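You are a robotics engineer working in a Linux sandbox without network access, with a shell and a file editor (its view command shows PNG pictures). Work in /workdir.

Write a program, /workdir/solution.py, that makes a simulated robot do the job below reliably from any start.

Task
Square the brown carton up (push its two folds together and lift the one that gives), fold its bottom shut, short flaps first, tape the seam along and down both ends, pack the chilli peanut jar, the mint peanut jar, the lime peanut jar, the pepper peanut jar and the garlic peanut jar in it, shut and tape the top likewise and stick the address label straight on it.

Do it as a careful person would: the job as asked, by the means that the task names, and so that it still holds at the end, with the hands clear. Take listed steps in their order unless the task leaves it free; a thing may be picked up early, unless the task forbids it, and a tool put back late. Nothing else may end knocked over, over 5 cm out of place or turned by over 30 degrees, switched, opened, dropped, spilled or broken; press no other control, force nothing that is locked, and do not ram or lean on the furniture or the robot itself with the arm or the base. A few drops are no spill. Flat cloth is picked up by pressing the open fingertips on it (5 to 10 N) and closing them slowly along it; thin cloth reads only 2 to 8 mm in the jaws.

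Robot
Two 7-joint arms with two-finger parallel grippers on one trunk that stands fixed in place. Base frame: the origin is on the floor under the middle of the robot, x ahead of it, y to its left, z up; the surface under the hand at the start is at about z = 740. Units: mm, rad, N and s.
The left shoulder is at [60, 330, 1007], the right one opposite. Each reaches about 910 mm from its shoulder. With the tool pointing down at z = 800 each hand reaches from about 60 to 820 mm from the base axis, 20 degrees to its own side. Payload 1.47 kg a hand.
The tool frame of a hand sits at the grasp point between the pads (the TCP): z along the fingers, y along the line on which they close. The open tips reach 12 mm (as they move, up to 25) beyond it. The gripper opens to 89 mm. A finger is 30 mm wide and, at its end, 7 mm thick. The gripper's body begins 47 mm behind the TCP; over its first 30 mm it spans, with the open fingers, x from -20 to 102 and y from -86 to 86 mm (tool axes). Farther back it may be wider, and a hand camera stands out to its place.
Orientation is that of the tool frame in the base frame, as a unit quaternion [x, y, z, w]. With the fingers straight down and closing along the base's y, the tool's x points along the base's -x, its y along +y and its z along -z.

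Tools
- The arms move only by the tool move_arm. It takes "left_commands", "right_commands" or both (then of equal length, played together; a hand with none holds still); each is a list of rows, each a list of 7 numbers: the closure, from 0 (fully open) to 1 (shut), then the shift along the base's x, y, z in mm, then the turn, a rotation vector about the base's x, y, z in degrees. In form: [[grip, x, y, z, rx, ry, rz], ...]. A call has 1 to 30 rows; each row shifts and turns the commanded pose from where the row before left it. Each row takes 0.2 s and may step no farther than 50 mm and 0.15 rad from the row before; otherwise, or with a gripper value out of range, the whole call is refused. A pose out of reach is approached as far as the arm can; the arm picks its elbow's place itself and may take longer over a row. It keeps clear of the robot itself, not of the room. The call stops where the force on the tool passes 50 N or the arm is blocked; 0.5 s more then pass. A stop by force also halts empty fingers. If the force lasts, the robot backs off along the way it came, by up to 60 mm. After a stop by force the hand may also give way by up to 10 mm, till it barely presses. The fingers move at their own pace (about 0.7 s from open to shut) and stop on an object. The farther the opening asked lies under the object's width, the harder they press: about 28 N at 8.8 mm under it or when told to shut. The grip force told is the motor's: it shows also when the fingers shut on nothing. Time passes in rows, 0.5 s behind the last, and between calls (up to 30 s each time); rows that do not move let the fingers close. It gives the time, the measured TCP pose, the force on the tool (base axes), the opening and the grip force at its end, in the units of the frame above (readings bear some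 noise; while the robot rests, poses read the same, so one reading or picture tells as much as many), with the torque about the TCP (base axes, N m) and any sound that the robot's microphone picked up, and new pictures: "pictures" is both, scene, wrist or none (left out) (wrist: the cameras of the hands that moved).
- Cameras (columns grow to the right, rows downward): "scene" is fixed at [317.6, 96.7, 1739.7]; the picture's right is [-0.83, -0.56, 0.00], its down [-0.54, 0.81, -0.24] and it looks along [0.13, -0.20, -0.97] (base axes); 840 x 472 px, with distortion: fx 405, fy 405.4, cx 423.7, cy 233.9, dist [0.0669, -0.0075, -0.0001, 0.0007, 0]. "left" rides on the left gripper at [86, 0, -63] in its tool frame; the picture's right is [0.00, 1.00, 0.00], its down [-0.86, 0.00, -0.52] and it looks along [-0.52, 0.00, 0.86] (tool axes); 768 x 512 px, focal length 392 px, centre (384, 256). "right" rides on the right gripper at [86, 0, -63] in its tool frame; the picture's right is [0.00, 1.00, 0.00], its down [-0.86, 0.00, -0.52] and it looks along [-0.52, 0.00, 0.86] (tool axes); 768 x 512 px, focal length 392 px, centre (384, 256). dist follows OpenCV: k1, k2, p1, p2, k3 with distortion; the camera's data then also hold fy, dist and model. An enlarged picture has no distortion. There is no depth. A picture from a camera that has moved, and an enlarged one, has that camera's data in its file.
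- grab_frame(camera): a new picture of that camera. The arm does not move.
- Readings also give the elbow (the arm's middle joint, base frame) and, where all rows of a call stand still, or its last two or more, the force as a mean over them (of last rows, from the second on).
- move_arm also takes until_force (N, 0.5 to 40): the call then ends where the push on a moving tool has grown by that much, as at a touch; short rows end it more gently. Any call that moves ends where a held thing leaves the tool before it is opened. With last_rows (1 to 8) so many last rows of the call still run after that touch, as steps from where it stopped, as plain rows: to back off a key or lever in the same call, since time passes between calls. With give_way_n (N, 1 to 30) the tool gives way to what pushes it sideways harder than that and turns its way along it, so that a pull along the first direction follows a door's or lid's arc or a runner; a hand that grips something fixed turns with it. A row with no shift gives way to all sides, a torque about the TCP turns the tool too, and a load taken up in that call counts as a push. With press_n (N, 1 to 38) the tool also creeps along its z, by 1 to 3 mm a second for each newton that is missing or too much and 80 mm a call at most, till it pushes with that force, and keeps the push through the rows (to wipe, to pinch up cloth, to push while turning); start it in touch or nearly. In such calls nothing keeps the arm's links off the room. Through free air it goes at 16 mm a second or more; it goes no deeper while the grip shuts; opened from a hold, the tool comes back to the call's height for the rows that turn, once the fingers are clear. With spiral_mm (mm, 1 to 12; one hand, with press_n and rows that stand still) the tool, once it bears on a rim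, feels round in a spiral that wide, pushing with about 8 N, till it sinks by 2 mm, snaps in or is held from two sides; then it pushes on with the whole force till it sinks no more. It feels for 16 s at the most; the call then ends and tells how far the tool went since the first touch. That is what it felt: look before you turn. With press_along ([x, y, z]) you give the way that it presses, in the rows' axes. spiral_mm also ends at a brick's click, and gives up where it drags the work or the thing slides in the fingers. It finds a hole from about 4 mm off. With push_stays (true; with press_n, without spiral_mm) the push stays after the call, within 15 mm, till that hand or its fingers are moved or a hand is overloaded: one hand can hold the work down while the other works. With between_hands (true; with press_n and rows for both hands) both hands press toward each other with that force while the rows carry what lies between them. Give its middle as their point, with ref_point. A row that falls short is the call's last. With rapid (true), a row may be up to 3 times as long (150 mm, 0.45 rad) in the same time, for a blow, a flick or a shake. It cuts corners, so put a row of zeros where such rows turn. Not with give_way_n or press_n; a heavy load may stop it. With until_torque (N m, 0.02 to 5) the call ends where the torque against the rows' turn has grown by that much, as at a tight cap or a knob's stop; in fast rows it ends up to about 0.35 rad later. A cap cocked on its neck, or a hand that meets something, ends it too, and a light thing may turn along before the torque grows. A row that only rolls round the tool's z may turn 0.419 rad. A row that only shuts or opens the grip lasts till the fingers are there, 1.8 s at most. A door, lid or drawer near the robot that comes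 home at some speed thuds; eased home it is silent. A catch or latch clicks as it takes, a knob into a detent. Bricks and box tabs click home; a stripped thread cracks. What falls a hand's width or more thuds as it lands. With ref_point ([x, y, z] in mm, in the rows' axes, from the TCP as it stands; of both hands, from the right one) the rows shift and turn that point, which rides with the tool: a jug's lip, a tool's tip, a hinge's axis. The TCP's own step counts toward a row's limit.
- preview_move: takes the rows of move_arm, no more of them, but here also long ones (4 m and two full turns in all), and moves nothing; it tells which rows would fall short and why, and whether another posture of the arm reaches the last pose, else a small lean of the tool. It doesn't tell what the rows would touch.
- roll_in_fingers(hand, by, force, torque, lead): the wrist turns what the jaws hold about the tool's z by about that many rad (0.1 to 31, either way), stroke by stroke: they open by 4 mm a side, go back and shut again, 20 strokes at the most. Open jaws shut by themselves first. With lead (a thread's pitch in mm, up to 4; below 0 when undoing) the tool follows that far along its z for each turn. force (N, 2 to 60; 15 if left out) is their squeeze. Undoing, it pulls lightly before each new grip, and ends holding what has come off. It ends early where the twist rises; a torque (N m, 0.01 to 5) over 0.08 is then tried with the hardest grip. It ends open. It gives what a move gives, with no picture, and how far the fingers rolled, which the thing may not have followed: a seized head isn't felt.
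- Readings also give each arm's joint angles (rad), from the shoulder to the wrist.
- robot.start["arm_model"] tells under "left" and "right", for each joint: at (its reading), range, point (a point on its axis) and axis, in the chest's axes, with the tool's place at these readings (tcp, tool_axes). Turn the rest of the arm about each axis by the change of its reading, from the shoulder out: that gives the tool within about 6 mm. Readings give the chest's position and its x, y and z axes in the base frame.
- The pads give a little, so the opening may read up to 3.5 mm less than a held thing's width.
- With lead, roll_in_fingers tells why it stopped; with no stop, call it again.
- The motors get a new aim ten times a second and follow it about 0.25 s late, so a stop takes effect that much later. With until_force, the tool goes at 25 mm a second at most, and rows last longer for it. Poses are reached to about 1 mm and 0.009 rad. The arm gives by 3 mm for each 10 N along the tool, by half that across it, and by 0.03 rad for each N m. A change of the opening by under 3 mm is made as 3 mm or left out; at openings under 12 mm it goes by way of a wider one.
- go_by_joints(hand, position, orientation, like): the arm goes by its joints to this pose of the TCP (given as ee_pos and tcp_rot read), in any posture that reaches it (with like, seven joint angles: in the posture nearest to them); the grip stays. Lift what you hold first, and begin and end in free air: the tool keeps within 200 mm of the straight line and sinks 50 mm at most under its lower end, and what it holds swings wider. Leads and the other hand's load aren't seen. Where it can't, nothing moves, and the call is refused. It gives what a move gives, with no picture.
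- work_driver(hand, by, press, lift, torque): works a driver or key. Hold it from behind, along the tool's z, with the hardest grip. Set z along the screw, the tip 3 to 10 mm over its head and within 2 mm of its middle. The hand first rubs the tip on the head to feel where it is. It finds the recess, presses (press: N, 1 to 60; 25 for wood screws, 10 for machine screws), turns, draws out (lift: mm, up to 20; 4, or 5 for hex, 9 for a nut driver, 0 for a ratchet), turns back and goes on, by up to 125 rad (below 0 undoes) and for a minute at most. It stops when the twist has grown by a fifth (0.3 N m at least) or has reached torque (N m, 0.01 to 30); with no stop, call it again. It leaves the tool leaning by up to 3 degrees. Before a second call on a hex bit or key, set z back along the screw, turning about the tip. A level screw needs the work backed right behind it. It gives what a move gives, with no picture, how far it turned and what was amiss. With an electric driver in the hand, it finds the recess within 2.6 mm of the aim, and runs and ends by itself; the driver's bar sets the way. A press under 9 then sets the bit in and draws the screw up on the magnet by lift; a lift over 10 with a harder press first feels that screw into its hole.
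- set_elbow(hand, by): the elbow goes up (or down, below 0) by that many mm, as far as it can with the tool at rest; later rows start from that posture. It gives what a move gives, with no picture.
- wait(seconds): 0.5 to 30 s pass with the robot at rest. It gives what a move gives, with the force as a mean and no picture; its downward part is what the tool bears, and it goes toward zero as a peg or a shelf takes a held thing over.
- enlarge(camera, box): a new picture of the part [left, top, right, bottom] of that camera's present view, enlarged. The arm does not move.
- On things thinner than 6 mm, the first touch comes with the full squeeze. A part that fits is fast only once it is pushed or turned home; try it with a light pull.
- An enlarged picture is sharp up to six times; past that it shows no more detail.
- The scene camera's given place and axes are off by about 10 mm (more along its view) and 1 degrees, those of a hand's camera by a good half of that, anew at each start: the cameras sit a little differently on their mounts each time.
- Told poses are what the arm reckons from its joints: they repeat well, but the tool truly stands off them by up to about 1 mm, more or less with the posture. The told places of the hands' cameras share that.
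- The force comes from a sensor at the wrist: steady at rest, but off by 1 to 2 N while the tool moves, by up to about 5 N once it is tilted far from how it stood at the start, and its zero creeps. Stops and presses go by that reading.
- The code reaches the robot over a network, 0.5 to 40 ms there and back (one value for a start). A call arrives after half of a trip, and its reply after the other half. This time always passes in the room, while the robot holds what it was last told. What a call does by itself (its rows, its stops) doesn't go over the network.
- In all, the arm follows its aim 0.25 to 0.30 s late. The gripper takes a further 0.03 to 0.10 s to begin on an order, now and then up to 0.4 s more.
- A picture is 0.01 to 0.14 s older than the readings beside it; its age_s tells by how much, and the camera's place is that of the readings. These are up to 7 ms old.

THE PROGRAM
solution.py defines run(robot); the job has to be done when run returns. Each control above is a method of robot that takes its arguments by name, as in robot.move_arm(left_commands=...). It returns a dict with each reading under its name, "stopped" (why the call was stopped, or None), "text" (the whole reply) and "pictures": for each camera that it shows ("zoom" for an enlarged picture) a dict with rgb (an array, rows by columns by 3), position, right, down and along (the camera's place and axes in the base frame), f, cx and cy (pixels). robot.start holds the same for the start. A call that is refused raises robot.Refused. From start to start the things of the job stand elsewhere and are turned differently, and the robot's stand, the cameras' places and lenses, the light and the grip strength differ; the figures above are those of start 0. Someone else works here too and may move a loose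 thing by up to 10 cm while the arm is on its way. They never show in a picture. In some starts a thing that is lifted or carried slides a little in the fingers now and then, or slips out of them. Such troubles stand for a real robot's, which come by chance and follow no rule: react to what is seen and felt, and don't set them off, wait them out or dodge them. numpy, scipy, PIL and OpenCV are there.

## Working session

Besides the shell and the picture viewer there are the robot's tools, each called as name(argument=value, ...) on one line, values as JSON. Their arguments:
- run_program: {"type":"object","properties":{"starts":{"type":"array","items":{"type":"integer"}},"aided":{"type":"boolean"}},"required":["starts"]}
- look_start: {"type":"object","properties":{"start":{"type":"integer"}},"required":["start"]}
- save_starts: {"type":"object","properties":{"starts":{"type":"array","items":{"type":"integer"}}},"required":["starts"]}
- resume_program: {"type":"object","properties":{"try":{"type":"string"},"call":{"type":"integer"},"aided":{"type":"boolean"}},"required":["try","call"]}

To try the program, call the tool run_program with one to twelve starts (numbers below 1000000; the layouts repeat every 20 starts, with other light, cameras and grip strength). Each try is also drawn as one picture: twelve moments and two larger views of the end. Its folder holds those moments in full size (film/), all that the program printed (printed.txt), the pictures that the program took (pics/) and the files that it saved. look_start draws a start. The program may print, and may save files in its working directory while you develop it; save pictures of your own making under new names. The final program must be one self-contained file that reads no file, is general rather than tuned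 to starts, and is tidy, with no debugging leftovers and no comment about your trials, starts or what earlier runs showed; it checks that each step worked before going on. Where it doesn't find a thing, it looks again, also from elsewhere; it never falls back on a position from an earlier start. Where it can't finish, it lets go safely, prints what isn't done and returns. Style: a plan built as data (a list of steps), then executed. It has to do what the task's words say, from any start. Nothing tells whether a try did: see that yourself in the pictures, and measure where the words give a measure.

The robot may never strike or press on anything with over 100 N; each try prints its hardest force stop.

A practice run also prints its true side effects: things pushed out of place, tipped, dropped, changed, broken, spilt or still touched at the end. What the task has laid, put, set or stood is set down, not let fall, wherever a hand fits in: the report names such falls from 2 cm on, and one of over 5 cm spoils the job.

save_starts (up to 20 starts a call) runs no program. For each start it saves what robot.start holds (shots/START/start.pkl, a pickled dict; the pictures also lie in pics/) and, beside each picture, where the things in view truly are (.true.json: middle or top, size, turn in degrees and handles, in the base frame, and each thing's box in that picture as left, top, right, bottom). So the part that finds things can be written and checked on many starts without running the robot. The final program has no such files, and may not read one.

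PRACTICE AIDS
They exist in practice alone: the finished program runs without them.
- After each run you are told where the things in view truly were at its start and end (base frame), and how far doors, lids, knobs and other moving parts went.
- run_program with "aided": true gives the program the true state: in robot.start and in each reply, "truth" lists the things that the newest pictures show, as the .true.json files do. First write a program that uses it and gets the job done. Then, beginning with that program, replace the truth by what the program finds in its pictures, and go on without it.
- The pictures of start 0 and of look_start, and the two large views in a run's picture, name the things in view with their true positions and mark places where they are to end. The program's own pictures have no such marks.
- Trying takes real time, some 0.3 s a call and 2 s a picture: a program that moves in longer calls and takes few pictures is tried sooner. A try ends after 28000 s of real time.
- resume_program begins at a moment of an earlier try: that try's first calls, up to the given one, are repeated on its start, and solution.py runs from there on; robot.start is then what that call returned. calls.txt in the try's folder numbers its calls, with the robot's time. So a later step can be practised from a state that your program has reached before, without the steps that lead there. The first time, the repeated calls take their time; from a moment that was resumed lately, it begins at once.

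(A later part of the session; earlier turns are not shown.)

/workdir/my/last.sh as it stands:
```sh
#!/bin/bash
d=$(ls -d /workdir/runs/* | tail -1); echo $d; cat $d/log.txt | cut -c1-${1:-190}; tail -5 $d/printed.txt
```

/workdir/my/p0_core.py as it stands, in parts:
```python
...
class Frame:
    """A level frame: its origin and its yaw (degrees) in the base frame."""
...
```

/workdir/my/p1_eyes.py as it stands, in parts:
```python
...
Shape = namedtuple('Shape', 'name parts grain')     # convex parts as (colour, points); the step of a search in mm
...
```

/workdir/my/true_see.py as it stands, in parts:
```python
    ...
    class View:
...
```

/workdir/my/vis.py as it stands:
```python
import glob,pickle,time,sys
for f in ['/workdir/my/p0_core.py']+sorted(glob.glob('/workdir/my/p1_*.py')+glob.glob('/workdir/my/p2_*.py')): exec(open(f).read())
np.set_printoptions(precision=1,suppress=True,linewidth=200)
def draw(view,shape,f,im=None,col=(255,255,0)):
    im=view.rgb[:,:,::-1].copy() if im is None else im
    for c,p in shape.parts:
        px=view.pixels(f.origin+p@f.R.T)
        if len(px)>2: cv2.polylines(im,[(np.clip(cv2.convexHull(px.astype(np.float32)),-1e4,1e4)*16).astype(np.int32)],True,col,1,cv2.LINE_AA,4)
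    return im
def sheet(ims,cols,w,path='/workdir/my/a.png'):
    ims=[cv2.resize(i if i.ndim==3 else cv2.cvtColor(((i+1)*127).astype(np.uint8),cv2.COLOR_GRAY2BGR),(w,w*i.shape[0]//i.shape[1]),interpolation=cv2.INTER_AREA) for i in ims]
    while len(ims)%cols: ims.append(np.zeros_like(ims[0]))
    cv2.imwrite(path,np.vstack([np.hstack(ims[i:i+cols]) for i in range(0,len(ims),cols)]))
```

run_program(starts=[16], aided=true)

```text
start 16: the program ran to its end; ended at 257 s after 137 calls; force stops 0; side effects: carton front bottom is still touched; tape gun is still touched; picture: runs/058_start16/film.png
truly, at the start (base frame, mm): brown carton middle [475.0, -125.0, 742.0], turned -90.0 degrees; chilli peanut jar middle [373.0, 166.0, 788.0], turned -99.0 degrees; brown carton inside top [430.0, -125.0, 838.0], turned -90.0 degrees; mint peanut jar middle [419.0, 74.0, 788.0], turned -90.0 degrees; lime peanut jar middle [465.0, 166.0, 788.0], turned -81.0 degrees; pepper peanut jar middle [511.0, 74.0, 788.0], turned -99.0 degrees; garlic peanut jar middle [557.0, 166.0, 788.0], turned -90.0 degrees; address label middle [669.0, 85.0, 815.0], turned -90.0 degrees; brown carton left bottom flap middle [380.0, -105.0, 749.0], turned to 0.0 degrees (shut 90.0, open 0.0); brown carton front bottom flap middle [376.0, -125.0, 742.0], turned to 0.0 degrees (shut 90.0, open 0.0); brown carton left wall middle [475.0, -105.0, 749.0], turned to 2.0 degrees (shut 90.0, open 0.0); jar board middle [465.0, 120.0, 745.0], turned -90.0 degrees; brown carton left top flap middle [570.0, -105.0, 749.0], turned to 0.0 degrees (shut 90.0, open 0.0); brown carton front top flap middle [574.0, -125.0, 742.0], turned to 0.0 degrees (shut 90.0, open 0.0);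 brown carton back bottom flap middle [376.0, -315.0, 752.0], turned to 0.0 degrees (shut 90.0, open 0.0); brown carton back wall middle [475.0, -315.0, 752.0], turned to 178.0 degrees (shut 90.0, open 0.0)
truly, at the end (base frame, mm): brown carton middle [584.0, -78.0, 886.0], turned 141.0 degrees; chilli peanut jar middle [373.0, 166.0, 788.0], turned -99.0 degrees; brown carton inside top [524.0, -154.0, 931.0], turned 141.0 degrees; mint peanut jar middle [419.0, 74.0, 788.0], turned -90.0 degrees; lime peanut jar middle [465.0, 166.0, 788.0], turned -81.0 degrees; pepper peanut jar middle [511.0, 74.0, 788.0], turned -99.0 degrees; garlic peanut jar middle [557.0, 166.0, 788.0], turned -90.0 degrees; address label middle [669.0, 85.0, 815.0], turned -90.0 degrees; brown carton front bottom flap middle [554.0, -116.0, 936.0], turned to 90.2 degrees (shut 90.0, open 0.0); red tape gun middle [376.0, -43.0, 1033.0], turned -67.0 degrees; brown carton right bottom flap middle [474.0, -112.0, 933.0], turned to 90.0 degrees (shut 90.0, open 0.0); brown carton right wall middle [435.0, -83.0, 886.0], turned to 91.9 degrees (shut 90.0, open 0.0); brown carton back bottom flap middle [493.0, -203.0, 965.0], turned to 54.5 degrees (shut 90.0, open 0.0); brown carton left bottom flap middle [579.0, -200.0, 933.0], turned to 90.0 degrees (shut 90.0, open 0.0); brown carton back wall middle [469.0, -234.0, 886.0], turned to 88.1 degrees (shut 90.0, open 0.0); brown carton right top flap middle [436.0, -84.0, 791.0], turned to 1.1 degrees (shut 90.0, open 0.0)
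truly, parts that move: brown carton left bottom flap turns from 90 (shut) to 0 (open) degrees: 0 at the start, 0 to 90 on the way, 90 at the end; brown carton front bottom flap turns from 90 (shut) to 0 (open) degrees: 0 at the start, -12.3 to 90.3 on the way, 90.2 at the end; brown carton left wall turns from 90 (shut) to 0 (open) degrees: 2 at the start, 2 to 128.2 on the way, 91.9 at the end; brown carton left top flap turns from 90 (shut) to 0 (open) degrees: 0 at the start, 0 to 0.1 on the way, 0.1 at the end; brown carton front top flap turns from 90 (shut) to 0 (open) degrees: 0 at the start, 0 to 1.9 on the way, 1.9 at the end; brown carton back bottom flap turns from 90 (shut) to 0 (open) degrees: 0 at the start, -12 to 90.3 on the way, 54.5 at the end; brown carton back wall turns from 90 (shut) to 0 (open) degrees: 178 at the start, 51.8 to 178 on the way, 88.1 at the end; brown carton back top flap turns from 90 (shut) to 0 (open) degrees: 0 at the start, 0 to 9.2 on the way, 9.2 at the end
```

```bash
cd /workdir; my/last.sh 150 | grep -v "^   q\|swing" | cut -c1-150
```

```text
/workdir/runs/058_start16
   mount [1.23, -3.78, 8.83, 0.06, -0.01, -0.18] 138
   mount [-2.75, -2.41, 6.41, 0.05, -1.02, -0.32] 170
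[5] see flat carton [ 476.2 -125.6  740. ] 0.4 fit 0.99 moved 15 err [ 1.2 -0.6  0. ] 0.4 1.9s
[5] see tape gun [ 411.1 -552.9  769. ] 0.0 fit 0.83 moved 13 err [ 0.1 -0.9  0. ] 0.0 2.5s
[5] see address label [668.1  83.9 815. ] 0.1 fit 0.73 moved 27 err [-0.9 -1.1  0. ] 0.1 1.2s
[5] see chilli jar [374.1 163.6 750. ] 0.0 fit 0.91 moved 92 err [ 1.1 -2.4  0. ] 0.0 0.6s
[5] see mint jar [419.8  72.4 750. ] 0.0 fit 0.76 moved 70 err [ 0.8 -1.6  0. ] 0.0 0.7s
[5] see lime jar [464.6 164.1 750. ] 0.0 fit 0.80 moved 34 err [-0.4 -1.9  0. ] 0.0 0.7s
[5] see pepper jar [511.   72.1 750. ] 0.0 fit 0.51 moved 77 err [-0.  -1.9  0. ] 0.0 0.7s
[5] see garlic jar [556.2 164.2 750. ] 0.0 fit 0.92 moved 102 err [-0.8 -1.8  0. ] 0.0 0.7s
== survey 5 t 9
[12] see flat carton [ 476.4 -122.5  740. ] 0.9 fit 0.79 moved 3 err [1.4 2.5 0. ] 0.9 0.6s
[16] squeeze 7.0 l p[  1.3 118.3  26.3] F[-1.   9.7  1.9] w0.0 r p[  -0.5 -312.7   32.3] F[ -0.3 -11.2   2.7] w0.0
[17] squeeze 11.0 l p[  1.5 118.   26.3] F[-3.  16.3  5.3] w0.0 r p[  -0.6 -312.4   32.3] F[ -1.1 -17.9   4.2] w0.0
[26] along -1.9 l p[  0.5  28.3 256.6] F[-1.6  1.1  5.2] w0.0 r p[   0.8 -193.8   29. ] F[-0.4 -2.4  3.7] w0.0
   [29 move_arm] stopped in row 4 (right hand): touch
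== open_carton 39 t 72
[45] half 94.0 l p[ -4.4 121.2   5.8] F[-0.1  4.8  0.8] w0.0 r p[  -5.5 -121.3    6.8] F[-0.  -4.9 -0.7] w0.0
[46] half 92.9 l p[ -4.  121.6   5.8] F[0.1 6.3 1. ] w0.0 r p[  -5.8 -120.5    6.7] F[-0.2 -6.2 -0.7] w0.0
[48] down l p[  8.3 121.5   4.6] F[ 0.3  5.8 -1.1] w0.0 r p[   6.8 -119.     5.6] F[-0.2 -5.7 -0.5] w0.0
== stand_carton 50 t 99
[56] see carton [ 490.5 -174.6  933.5] -16.4 fit 0.55 moved 5 err [ 2.2 -4.7  0. ] -2.4 0.6s
[58] pinched l p[-116.7   -0.2   75.5] F[-0.6 -0.4  0.1] w3.7 r p[117.6  -0.5  75.9] F[ 0.1 -0.1 -0.1] w3.7
[59] drawn l p[-116.1   -0.1   76. ] F[-0.4 -0.4 -0.5] w3.7 r p[118.3  -0.3  75.7] F[-0.5  0.  -0.3] w3.7
[63] see carton [ 511.7 -147.   933.5] -41.6 fit 0.53 moved 2 err [-0.6 -3.7  0. ] -2.6 0.4s
== carry_carton 63 t 114
[68] short l p[-88.9   9.7  72.4] F[-6.2  0.3  3.7] w0.0 r p[ 80.8 -14.2  76.1] F[ 5.7 -0.7  3.6] w0.0
[69] short l p[-66.6  13.9  44.4] F[-7.   3.8 18.6] w0.0 r p[ 61.7 -24.1  47.5] F[ 3.8 -4.1 21.3] w0.0
[70] spread l p[-66.9  11.4  27.1] F[-0.6  1.1  3.4] w0.0 r p[  2.5 -21.7  25.4] F[ 1.6 -0.3  4. ] w72.9
[72] left long l p[-71.2  49.5  48.1] F[-2.1 -0.1  8.5] w0.0 r p[  1.  -21.4  25.5] F[-0.3  0.6  3.8] w70.3
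[74] right long l p[-69.4  52.5  33.2] F[1.2 3.6 7.9] w0.0 r p[ 50.7 -42.7  37.8] F[ 0.2 -2.9  4.5] w0.0
[78] held l p[-68.   -0.9  28. ] F[-6.9  1.3 16.6] w0.0 r p[ 50.8 -41.7  34.1] F[ 0.6 -1.   6.3] w0.0
[79] right off l p[-68.1  -1.9  28.1] F[-6.9  0.1 16.6] w0.0 r p[  79.5 -151.3  173.3] F[-0.1  0.3 -0.1] w0.0
== fold_flaps 79 t 154
[83] see tape gun [ 415.2 -553.3  769. ] 0.8 fit 0.98 moved 4 err [ 4.2 -1.3  0. ] 0.8 0.8s
[88] gun r p[ 459.7 -553.   829.5] F[-0.1 -0.  -4.1] w21.8
== take_gun 90 t 178
[92] see carton [ 509.8 -158.   933.5] -43.1 fit 0.90 moved 11 err [ 3. -6.  0.] -2.1 0.1s
[94] see roller [ 507.5 -221.3  972.5] -43.1 fit 0.00 moved 48  0.1s
   roller 0.0 aside -47.9 longer -0.5
[97] at -56 felt 1.9 longer 0.0 [-2.  0.  0.] [1.9 0.2 0.1] 21.8 left [-8.7 -0.1 19.3]
[98] at -56 felt 4.4 longer 0.0 [-5.5  0.   0. ] [4.4 0.4 0.3] 21.8 left [-8.8 -0.1 19.5]
[99] at -25 felt 5.5 longer 0.0 [-7.4  0.   0. ] [ 5.5  0.  -0.4] 21.8 left [-9.3  0.  19.9]
[100] at -3 felt 1.8 longer 0.0 [-8.  0.  0.] [ 1.8 -0.5  2.6] 21.8 left [-8.1 -0.  19. ]
[101] at -3 felt 3.1 longer 0.0 [-11.5   0.    0. ] [3.1 0.3 5.2] 21.8 left [-8.4 -0.1 19.2]
[102] at -3 felt 6.7 longer 0.0 [-15.   0.   0.] [6.7 0.5 6.4] 21.8 left [-8.5 -0.2 19.4]
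[105] at 109 felt 0.3 longer 0.0 [-14.1   0.    0. ] [-0.1  0.1  0.3] 21.8 left [-8.3 -0.2 19.3]
[106] at 109 felt 0.3 longer -2.1 [-14.1   0.    0. ] [0.1 0.  0.3] 21.8 left [-8.3 -0.1 19.3]
[107] at 109 felt 0.1 longer -4.2 [-14.1   0.    0. ] [ 0.4 -0.1  0.1] 21.8 left [-8.1 -0.2 19.2]
[108] at 109 felt 0.4 longer -6.4 [-14.1   0.    0. ] [-0.   0.2  0.4] 21.8 left [-8.1 -0.3 19.2]
[109] at 109 felt 3.8 longer -8.5 [-14.1   0.    0. ] [0.5 0.5 3.8] 21.8 left [-8.  -0.1 19.1]
[110] at 80 felt 7.7 longer -8.8 [-14.1   0.    0. ] [ 0.6 -0.2  7.7] 21.8 left [-7.7 -0.1 19. ]
[111] at 45 felt 7.6 longer -8.3 [-14.1   0.    0. ] [ 1.  -0.2  7.6] 21.8 left [-7.6 -0.1 18.9]
[117] at 0 felt 7.1 longer -7.7 [-14.1   0.    0. ] [0.4 0.4 7.1] 21.8 left [-7.   0.8 20.6]
[118] at -50 felt 3.1 longer -7.4 [-14.1   0.    0. ] [ 0.  -0.3  3.1] 21.8 left [-6.8  0.7 20.4]
[119] at -50 felt 6.5 longer -9.1 [-14.1   0.    0. ] [-0.2  0.7  6.5] 21.8 left [-6.8  0.7 20.4]
[120] at -80 felt 6.0 longer -9.2 [-14.1   0.    0. ] [0.4 0.6 6. ] 21.8 left [-6.8  0.8 20.6]
[121] at -105 felt 7.3 longer -9.4 [-14.1   0.    0. ] [-0.4 -0.2  7.3] 21.8 left [-6.5  0.9 20.2]
[124] at -4 felt 5.0 longer -9.0 [-14.1   0.    0. ] [-5.   0.2  0.7] 21.8 left [-4.5  0.7 20.1]
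[125] at -24 felt 5.3 longer -9.0 [-14.1   0.   -0.8] [-5.3 -0.2  0.3] 21.8 left [-4.3  0.7 20. ]
[126] at -50 felt 5.4 longer -9.0 [-14.1   0.   -1.4] [-5.4 -0.3  0.7] 21.8 left [-4.2  0.7 19.9]
[128] cut 47 r p[-237.9    2.3  103.7] F[-5.1 -0.3 -0.1] w22.6
[129] cut 44 r p[-229.2    2.3  110.8] F[-5.3  0.5  1. ] w21.8
[130] cut 41 r p[-223.2    2.4  115.9] F[-8.6  1.1  1.1] w21.8
[131] cut 38 r p[-215.1    3.   121.1] F[-11.2   1.    1.5] w21.8
[133] cut 47 r p[-234.     1.7  105.5] F[ 0. -0. -0.] w21.8
[134] cut 44 r p[-226.2    1.2  111.5] F[ 0.  -0.  -0.1] w21.8
[135] cut 41 r p[-219.2    1.5  117.5] F[-3.9 -0.1  0.7] w21.8
[136] cut 38 r p[-214.9    3.2  124.3] F[-10.4   0.6   1.1] w21.8
FAILED the tape is not cut
[136]  l p[534.2 -80.9 965.4] F[ 5.  -4.  16.8] w0.0 r p[ 355.2   -8.8 1057.8] F[-7.2  7.6  1.1] w21.8
   [137] carton [584, -78, 886] yaw 141 tilt 90 in [524, -154, 931]  Bb=54 Fb=90 Lb=90 Rb=90 Rt=1 Bw=88 Rw=92
```

```bash
cd /workdir; cat >> my/vis.py <<'EOF'
def load(path):
    d=pickle.load(open(path,'rb')); vs=[]
    for png,f,mid,place,axes in d['views']:
        v=View.__new__(View); v.rgb=cv2.imdecode(png,1); v.f,v.middle,v.place,v.axes,v.maps=f,mid,place,axes,{}; vs.append(v)
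    d['views']=vs; d['shape']=Shape(*d['shape'])
    for k in ('guess','found','true'): d[k]=d[k] and Frame(*d[k])
    return d
def both(d,k=0):
    v=d['views'][k]; im=draw(v,d['shape'],d['found'],col=(0,0,255))
    return draw(v,d['shape'],d['true'] or d['guess'],im,(255,255,0))
EOF
cat > my/sv.py <<'EOF'
exec(open('/workdir/my/vis.py').read())
run=glob.glob(f'/workdir/runs/{sys.argv[1]}*')[0]; ims=[]
for n in sys.argv[4:]:
    for f in sorted(glob.glob(f'{run}/see_{n}*.pkl')):
        d=load(f); ims+=[both(d,k) for k in range(min(2,len(d['views'])))]
sheet(ims,int(sys.argv[2]),int(sys.argv[3]))
EOF
python3 my/sv.py 058 3 600 012 056 063 083 092 094
```

```text
(no output)
```

View /workdir/my/a.png

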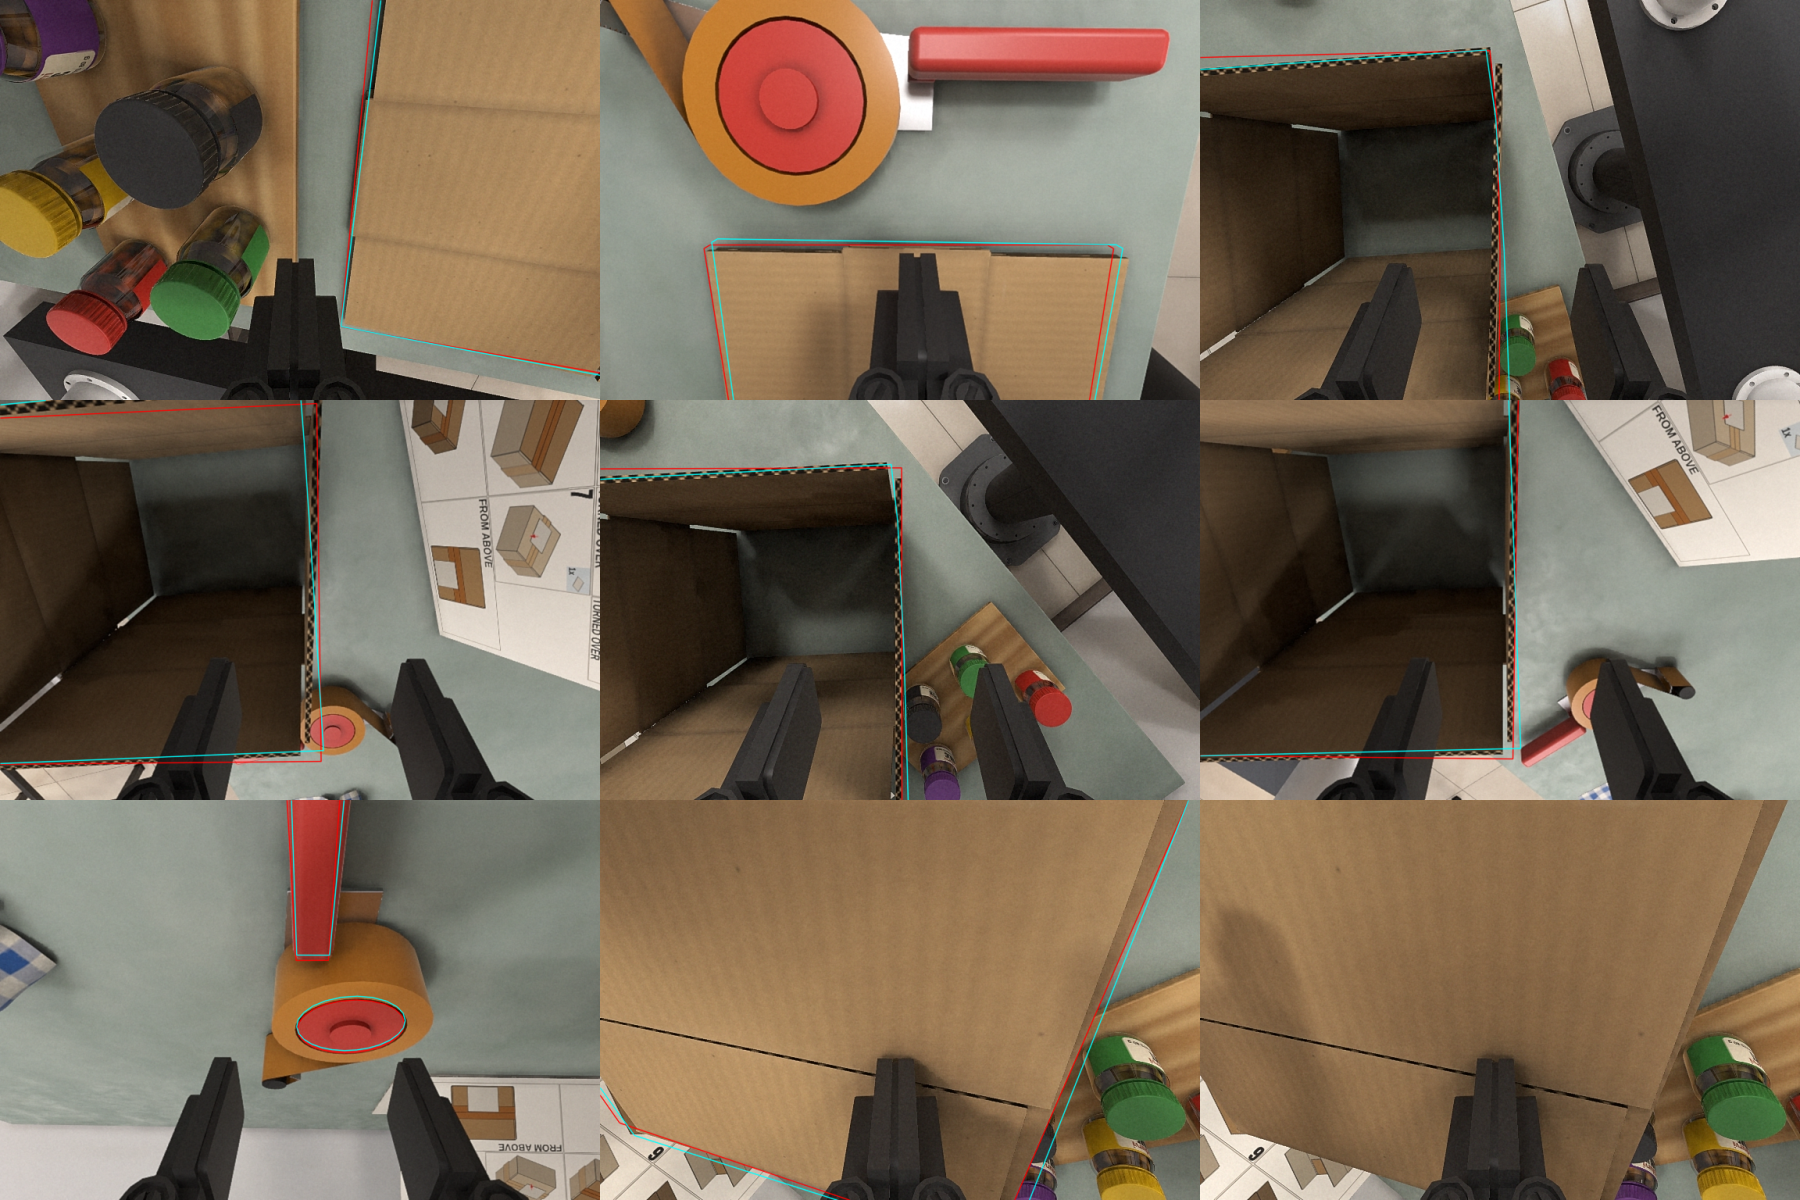

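```bash
cd /workdir/my; ls; wc -l *.py; cat p0_core.py
```

```text
a.png
b.png
base.py
cam.py
col.py
dev.py
dev2.py
fake.py
flaps.py
gfit.py
gun.py
kin.py
last.sh
mk.sh
mont.py
opt.py
p0_core.py
p1_eyes.py
p2_a.py
p2_b.py
p2_c.py
plan.py
seat.py
seq.py
st.py
sv.py
t1.py
t10.py
t11.py
t2.py
t3.py
t4.py
t5.py
t6.py
t7.py
t8.py
t9.py
trk.py
true_see.py
v1.py
v2.py
vis.py
    80 base.py
    37 cam.py
    22 col.py
    38 dev.py
    44 dev2.py
    71 fake.py
    37 flaps.py
    11 gfit.py
     6 gun.py
    96 kin.py
    12 mont.py
    11 opt.py
   238 p0_core.py
   170 p1_eyes.py
   269 p2_a.py
   159 p2_b.py
   126 p2_c.py
    26 plan.py
    13 seat.py
    66 seq.py
     7 st.py
     6 sv.py
    15 t1.py
    19 t10.py
    30 t11.py
    16 t2.py
    23 t3.py
    13 t4.py
    14 t5.py
    29 t6.py
    16 t7.py
     7 t8.py
    14 t9.py
    16 trk.py
    58 true_see.py
    28 v1.py
    22 v2.py
    23 vis.py
  1888 total
import re
from collections import namedtuple
from itertools import combinations, product

import cv2
import numpy as np
from scipy.optimize import least_squares, minimize
from scipy.spatial.transform import Rotation

# ---------------------------------------------------------------- geometry

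HANDS = ('left', 'right')
JAWS = 89.0


def V(*a):
    return np.array(a, float)


def unit(a):
    return np.asarray(a, float) / np.linalg.norm(a)


def sin(a):
    return np.sin(np.radians(a))


def cos(a):
    return np.cos(np.radians(a))


def rx(a):
    return Rotation.from_euler('x', a, degrees=True).as_matrix()


def ry(a):
    return Rotation.from_euler('y', a, degrees=True).as_matrix()


def rz(a):
    return Rotation.from_euler('z', a, degrees=True).as_matrix()


def wrap(a, period=360):
    return (a + period / 2) % period - period / 2


def turn_between(A, B):
    return Rotation.from_matrix(B @ A.T).as_rotvec()


def tips(opening):
    """How far the fingertips reach beyond the TCP."""
    return 12 + 12.5 * np.sqrt(max(0, 1 - (opening / JAWS) ** 2))


UP = V(0, 0, 1)
DOWN = np.diag([-1.0, 1.0, -1.0])    # fingers down, camera toward -x
ACROSS = rz(90) @ DOWN               # fingers down, camera toward -y
AHEAD = rz(180) @ DOWN               # fingers down, camera toward +x


class Pose(namedtuple('Pose', 'p R opening')):
    """A hand's place, orientation and opening."""

    def shifted(self, d):
        return self._replace(p=self.p + d)

    def opened(self, opening):
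        return self._replace(opening=opening)

    def toward(self, other, t):
        R = Rotation.from_rotvec(turn_between(self.R, other.R) * t).as_matrix() @ self.R
        return Pose(self.p + (other.p - self.p) * t, R, self.opening + (other.opening - self.opening) * t)


class Frame:
    """A level frame: its origin and its yaw (degrees) in the base frame."""

    def __init__(self, origin, yaw):
        self.origin, self.yaw, self.R = V(*origin), yaw, rz(yaw)

    def point(self, *p):
        return self.origin + self.R @ V(*p)

    def local(self, p):
        return (np.asarray(p) - self.origin) @ self.R

    def shifted(self, *d):
        return Frame(self.point(*d), self.yaw)

    def at_height(self, z):
        return Frame((*self.origin[:2], z), self.yaw)

    def toward(self, other, t):
        return Frame(self.origin + (other.origin - self.origin) * t, self.yaw + (other.yaw - self.yaw) * t)

    def hand(self, p, R, opening=0, part=None):
        """The pose that puts a part of the tool (the middle of the fingertips, if none is named) at p."""
        part = (0, 0, tips(opening)) if part is None else part
        return Pose(self.point(*p) - self.R @ R @ V(*part), self.R @ R, opening)


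# ---------------------------------------------------------------- moving

class Failed(Exception):
    """A step could not be finished."""


class Slipped(Failed):
    """A held thing has left the fingers."""


class Arms:
    """Keeps the commanded poses and turns lists of poses into rows."""

    def __init__(self, robot):
        self.robot, self.reply = robot, robot.start
        self.aim = {h: Pose(self.place(h), self.axes(h), self.opening(h)) for h in HANDS}
        self.zero = {h: np.zeros(3) for h in HANDS}
        self.holds = {h: None for h in HANDS}
        self.heard = ''

    def place(self, hand):
        return V(*self.reply[hand + '_ee_pos'])

    def axes(self, hand):
        return Rotation.from_quat(self.reply[hand + '_tcp_rot']).as_matrix()

    def opening(self, hand):
        return self.reply[hand + '_grip_width']

    def force(self, hand):
        return V(*self.reply.get(hand + '_mean force', self.reply[hand + '_contact_force'])) - self.zero[hand]

    def take(self, reply):
        self.reply = reply
        self.heard += ' ' + (reply.get('heard') or '')

    def adopt(self, *hands):
        """Takes the measured poses as the commanded ones."""
        for h in hands:
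            self.aim[h] = Pose(self.place(h), self.axes(h), self.aim[h].opening)

    def tare(self, *hands):
        """Zeroes the force and the tracking error of hands that stand free."""
        self.take(self.robot.wait(seconds=0.5))
        self.adopt(*hands)
        for h in hands:
            self.zero[h] = self.zero[h] + self.force(h)

    def spell_out(self, ways, step, turn):
        """The hands' ways as equally long lists of poses, one for each row."""
        track = {h: [self.aim[h]] for h in ways}
        for k in range(max(map(len, ways.values()))):
            legs = {h: (track[h][-1], way[min(k, len(way) - 1)]) for h, way in ways.items()}
            rows = max(max(np.linalg.norm(b.p - a.p) / step, np.degrees(np.linalg.norm(turn_between(a.R, b.R))) / turn)
                       for a, b in legs.values())
            rows = max(1, int(np.ceil(rows)))
            for h, (a, b) in legs.items():
                track[h] += [a.toward(b, (i + 1) / rows) for i in range(rows)]
        return {h: poses[1:] for h, poses in track.items()}

    def rows(self, hand, poses):
        return [[float(x) for x in (np.clip(1 - b.opening / JAWS, 0, 1), *(b.p - a.p), *np.degrees(turn_between(a.R, b.R)))]
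                for a, b in zip([self.aim[hand]] + poses, poses)]

    def go(self, left=None, right=None, step=45, turn=8, rest=0, **options):
        """Moves through lists of poses. Returns True if a touch that was asked for ended the move."""
        ways = {h: list(way) + [way[-1]] * rest for h, way in zip(HANDS, (left, right)) if way}
        track = self.spell_out(ways, step, turn)
        while any(track.values()):
            before = dict(self.aim)
            self.take(self.robot.move_arm(**{h + '_commands': self.rows(h, t[:30]) for h, t in track.items()}, **options))
            stopped = self.reply['stopped'] or ''
            row = re.search(r'row (\d+)', stopped)
            done = int(row.group(1)) if row else 30
            for h, poses in track.items():
                self.aim[h] = poses[:done][-1]
            if not stopped and 'out of reach' not in self.reply['text']:
                track = {h: poses[30:] for h, poses in track.items()}
                continue
            self.adopt(*HANDS)
            if 'as much as was asked' in stopped:
                idle = {h: [before[h]] for h in HANDS if h not in track}
                if any(np.linalg.norm(way[0].p - self.aim[h].p) > 2 for h, way in idle.items()):
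                    self.go(**idle, step=4)
                return True
            if 'held thing left' not in stopped:
                raise Failed(stopped or 'a pose is out of reach')
            hand = 'left' if 'left hand' in stopped else 'right'
            if self.holds[hand]:
                raise Slipped('the %s has slipped' % self.holds[hand])
            track = self.spell_out({h: track[h][done - 1:] if h in track else [before[h]] for h in HANDS}, step, turn)
        return False

    def move(self, hand, *poses, **options):
        return self.go(**{hand: poses}, **options)

    def shift(self, hand, d, **options):
        return self.move(hand, self.aim[hand].shifted(d), **options)

    def set_jaws(self, hand, opening):
        self.move(hand, self.aim[hand].opened(opening))

    def joint_angles(self, hand, pose, posture):
        """The joint angles that give the pose, with the upper arm turned as in the posture given."""
        start = self.robot.start
        model, chest = start['arm_model'][hand], np.array(start['chest axes']).T

        def miss(q):
            p, R = V(*model['tcp']), np.array(model['tool_axes']).T
            turns = Rotation.from_rotvec(np.array(model['axis']) * (q - model['at'])[:, None]).as_matrix()
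            for point, turn in zip(model['point'][::-1], turns[::-1]):
                p, R = point + turn @ (p - point), turn @ R
            return np.r_[(start['chest position'] + chest @ p - pose.p) / 300, turn_between(pose.R, chest @ R),
                         (q - posture) * (0.002, 0.002, 0.03, 0.002, 0.002, 0.002, 0.002)]

        return least_squares(miss, posture, bounds=np.array(model['range']).T).x

    def swing(self, hand, pose, posture):
        """Goes by the joints, through free air, into a posture like the one given."""
        like = self.joint_angles(hand, pose, posture)
        self.take(self.robot.go_by_joints(hand=hand, position=pose.p.tolist(), like=like.tolist(),
                                          orientation=Rotation.from_matrix(pose.R).as_quat().tolist()))
        self.adopt(hand)
        if self.reply['stopped']:
            raise Failed(self.reply['stopped'])
        print('   swing', hand, np.round(self.reply[hand + '_joint angles'], 2).tolist(), np.round(like, 2).tolist())

    def press(self, hand, way, force, tries=4):
        """Corrects the commanded pose along a direction until the hand pushes that way with the force given."""
        for _ in range(tries):
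            missing = force + self.force(hand) @ way
            if abs(missing) < 0.15 * force:
                return
            self.shift(hand, way * np.clip(missing * 0.4, -6, 6), step=4, rest=2)
```

```bash
cd /workdir/my; cat p1_eyes.py
```

```text
# ---------------------------------------------------------------- seeing

# Each colour as margins that are all positive for it; from log red/green, log blue/green and log brightness.
COLOURS = {
    'brown': lambda r, b, light: [(r - b - 0.27) / 0.15, (r + 0.05) / 0.1, (0.7 - r) / 0.1],
    'orange': lambda r, b, light: [(r - b - 0.85) / 0.15, (r - 0.2) / 0.1, (-0.35 - b) / 0.15],
    'red': lambda r, b, light: [(r - 0.45) / 0.15, (b + 0.38) / 0.12, (0.3 - b) / 0.15],
    'green': lambda r, b, light: [(-0.3 - r) / 0.15, (-0.25 - b) / 0.15],
    'yellow': lambda r, b, light: [(-0.85 - b) / 0.25, (0.36 - r) / 0.07],
    'purple': lambda r, b, light: [(r - 0.22) / 0.12, (b - 0.3) / 0.15],
    'dark': lambda r, b, light: [(-0.5 - light) / 0.25, (0.2 - np.hypot(r, b)) / 0.08],
    'white': lambda r, b, light: [(light - 0.05) / 0.2, (0.22 - np.hypot(r, b)) / 0.08],
}


class View:
    """A picture of a hand's camera, with the camera's place corrected by its offset on the mount."""

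    def __init__(self, picture, mount):
        axes = np.stack([picture[k] for k in ('right', 'down', 'along')], 1)
        self.rgb, self.f, self.middle = picture['rgb'], picture['f'], V(picture['cx'], picture['cy']) - 0.5
        self.place = picture['position'] + axes @ mount[:3]
        self.axes = axes @ Rotation.from_rotvec(mount[3:], degrees=True).as_matrix()
        self.maps = {}

    def rays(self, pixels):
        rays = np.c_[(pixels - self.middle) / self.f, np.ones(len(pixels))] @ self.axes.T
        return rays / np.linalg.norm(rays, axis=1, keepdims=True)

    def pixels(self, points):
        """Where the points appear that lie ahead of the camera."""
        seen = (points - self.place) @ self.axes
        seen = seen[seen[:, 2] > 20]
        return self.middle + self.f * seen[:, :2] / seen[:, 2:]

    def likeness(self, colour):
        """For each pixel: 1 where it has the colour, -1 where it has not."""
        if colour not in self.maps:
            r, g, b = np.log(cv2.GaussianBlur(self.rgb.astype(np.float32), (0, 0), 0.8) + 6).transpose(2, 0, 1)
            like = np.clip(np.min(COLOURS[colour](r - g, b - g, g - np.median(g)), 0), -1, 1)
            if colour == 'dark':    # leave out thin lines, and the fingers, which reach in from the lower edge
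                like = cv2.morphologyEx(like, cv2.MORPH_OPEN, np.ones((7, 7)))
                blobs = cv2.connectedComponents((like > 0).astype(np.uint8))[1]
                like[np.isin(blobs, blobs[-1]) & (blobs > 0)] = -1
            self.maps[colour] = like
        return self.maps[colour]

    def sums(self, colour, blur):
        """The likeness summed along the rows; with a blur, only its steps count."""
        if (colour, blur) not in self.maps:
            like = self.likeness(colour)
            steps = like - cv2.GaussianBlur(like, (0, 0), blur) if blur else like
            self.maps[colour, blur] = np.pad(np.cumsum(steps, 1), ((0, 0), (1, 0)))
        return self.maps[colour, blur]

    def cover(self, points, colour, blur=0):
        """The likeness summed over the outline of a convex body, and the outline's area in the picture."""
        pixels, (rows, columns) = self.pixels(points), self.rgb.shape[:2]
        if len(pixels) < 3:
            return np.zeros(2)
        hull = pixels[cv2.convexHull(pixels.astype(np.float32), returnPoints=False)[:, 0]]
        hull = np.roll(hull, -hull[:, 1].argmin(), 0)
        top, lowest = hull[0, 1], hull[:, 1].argmax()
        y = np.arange(max(0, round(top)), min(rows, round(hull[lowest, 1]) + 1))
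        share = np.minimum(y + 0.5, hull[lowest, 1]) - np.maximum(y - 0.5, top)
        sums, ends = self.sums(colour, blur), []
        for side in (hull[:lowest + 1], np.vstack([hull[:1], hull[:lowest - 1:-1]])):
            x = np.clip(np.interp(y, side[:, 1], side[:, 0]) + 0.5, 0, columns - 1e-3)
            k = x.astype(int)
            ends.append(np.stack([sums[y, k] + (x - k) * (sums[y, k + 1] - sums[y, k]), x]))
        return (ends[0] - ends[1]) @ share


def calibrate(pictures):
    """A camera's offset on its mount (mm, degrees): the one with which the rays to matched features meet best."""
    sift = cv2.SIFT_create(1500, contrastThreshold=0.02)
    features = [sift.detectAndCompute(cv2.cvtColor(p['rgb'], cv2.COLOR_RGB2GRAY), None) for p in pictures]
    pairs = []
    for i, j in combinations(range(len(pictures)), 2):
        (spots, marks), (other_spots, other_marks) = features[i], features[j]
        matches = np.array([(spots[a.queryIdx].pt, other_spots[a.trainIdx].pt)
                            for a, b in cv2.BFMatcher().knnMatch(marks, other_marks, k=2)
                            if a.distance < 0.7 * b.distance]).reshape(-1, 2, 2) - 0.25
        pairs.append((i, j, matches[np.linalg.norm(matches[:, 0] - matches[:, 1], axis=1) > 8]))

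    def misses(mount):
        views, found = [View(p, mount) for p in pictures], [mount / (6, 6, 6, 0.6, 0.6, 0.6) * 0.3]
        for i, j, matches in pairs:
            base = unit(views[j].place - views[i].place)
            a, b = views[i].rays(matches[:, 0]), views[j].rays(matches[:, 1])
            spread = np.hypot(np.linalg.norm(np.cross(base, a), axis=1), np.linalg.norm(np.cross(base, b), axis=1))
            found.append(views[i].f * np.cross(a, b) @ base / spread)
        return np.concatenate(found)

    mount = np.zeros(6)
    for scale in (8, 2, 0.7):
        mount = least_squares(misses, mount, loss='cauchy', f_scale=scale, x_scale=(6, 6, 6, 0.6, 0.6, 0.6)).x
    print('   mount', np.round(mount, 2).tolist(), int((np.abs(misses(mount)) < 1).sum()))
    return mount


def box(x, y, z, n=2):
    """Points on the edges of a box."""
    points = np.stack(np.meshgrid(*[np.linspace(*span, n) for span in (x, y)], z), -1).reshape(-1, 3)
    return points[np.isin(points[:, 0], x) | np.isin(points[:, 1], y)]


def drum(x, y, radius, z):
    return V(*[(x + radius * cos(a), y + radius * sin(a), h) for a in range(0, 360, 15) for h in z])


Shape = namedtuple('Shape', 'name parts grain')     # convex parts as (colour, points); the step of a search in mm


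def locate(views, shape, guess, reach, swing):
    """Searches round a guess, by reach (mm) and swing (degrees). Returns the best frame and how well it fits, up to 1."""
    radius = max(np.hypot(*points.T[:2]).max() for _, points in shape.parts)
    per_mm = np.degrees(1 / radius) if swing else 0

    def frame(x):
        return Frame(guess.origin + (x[0], x[1], 0), guess.yaw + x[2] * per_mm)

    def covers(x, blur):
        f = frame(x)
        return V(*[sum(view.cover(f.origin + points @ f.R.T, colour, blur) for view in views) for colour, points in shape.parts])

    def steps(span):
        return np.linspace(-span, span, 2 * int(np.ceil(span / shape.grain)) + 1)

    x = V(*max(product(steps(reach), steps(reach), steps(swing / per_mm if swing else 0)), key=lambda x: covers(x, 50)[:, 0].sum()))
    for blur, size in ((20, shape.grain / 2), (5, 1.5)):
        x = minimize(lambda x: -covers(x, blur)[:, 0].sum(), x, method='Nelder-Mead',
                     options=dict(initial_simplex=x + size * np.eye(4, 3), xatol=0.1, fatol=np.inf)).x
    likeness, area = covers(x, 0).T
    return frame(x), (likeness / (area + 50)).min()


class Job:
    """The robot, and what is known of the things."""

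    def __init__(self, robot):
        self.robot, self.arms = robot, Arms(robot)
        self.mounts, self.jars = {}, {}
        self.carton = self.gun = self.gun_home = self.label = self.facing = None

    def look(self, *hands):
        return [View(self.robot.grab_frame(camera=h)['pictures'][h], self.mounts[h]) for h in hands]

    def find(self, shape, guess, *hands, reach=110, swing=20):
        """Looks for a thing round where it was last; if it is not seen, looks again from other places."""
        home = {h: self.arms.aim[h] for h in hands}
        for shift in (None, (0, 0, 70), (-60, 0, 110), (40, 0, 110)):
            if shift:
                self.arms.go(**{h: [pose.shifted(V(*shift))] for h, pose in home.items()}, rest=1)
            frame, fit = locate(self.look(*hands), shape, guess, reach, swing)
            if fit > 0.45:
                return frame
            reach, swing = reach + 30, 1.5 * swing
        raise Failed('the %s is not to be seen' % shape.name)

    def close_in(self, shape, frame, ways, **search):
        """Takes the hands up to a thing, until it is still seen where they went. ways(frame) gives their poses."""
        for _ in range(5):
            track = ways(frame)
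            self.arms.go(**track, step=30, rest=1)
            self.arms.tare(*track)
            aimed, frame = frame, self.find(shape, frame, *track, **search)
            if np.linalg.norm(frame.origin - aimed.origin) < 7 and abs(frame.yaw - aimed.yaw) < 4:
                return frame
        raise Failed('the %s does not stay in one place' % shape.name)
```

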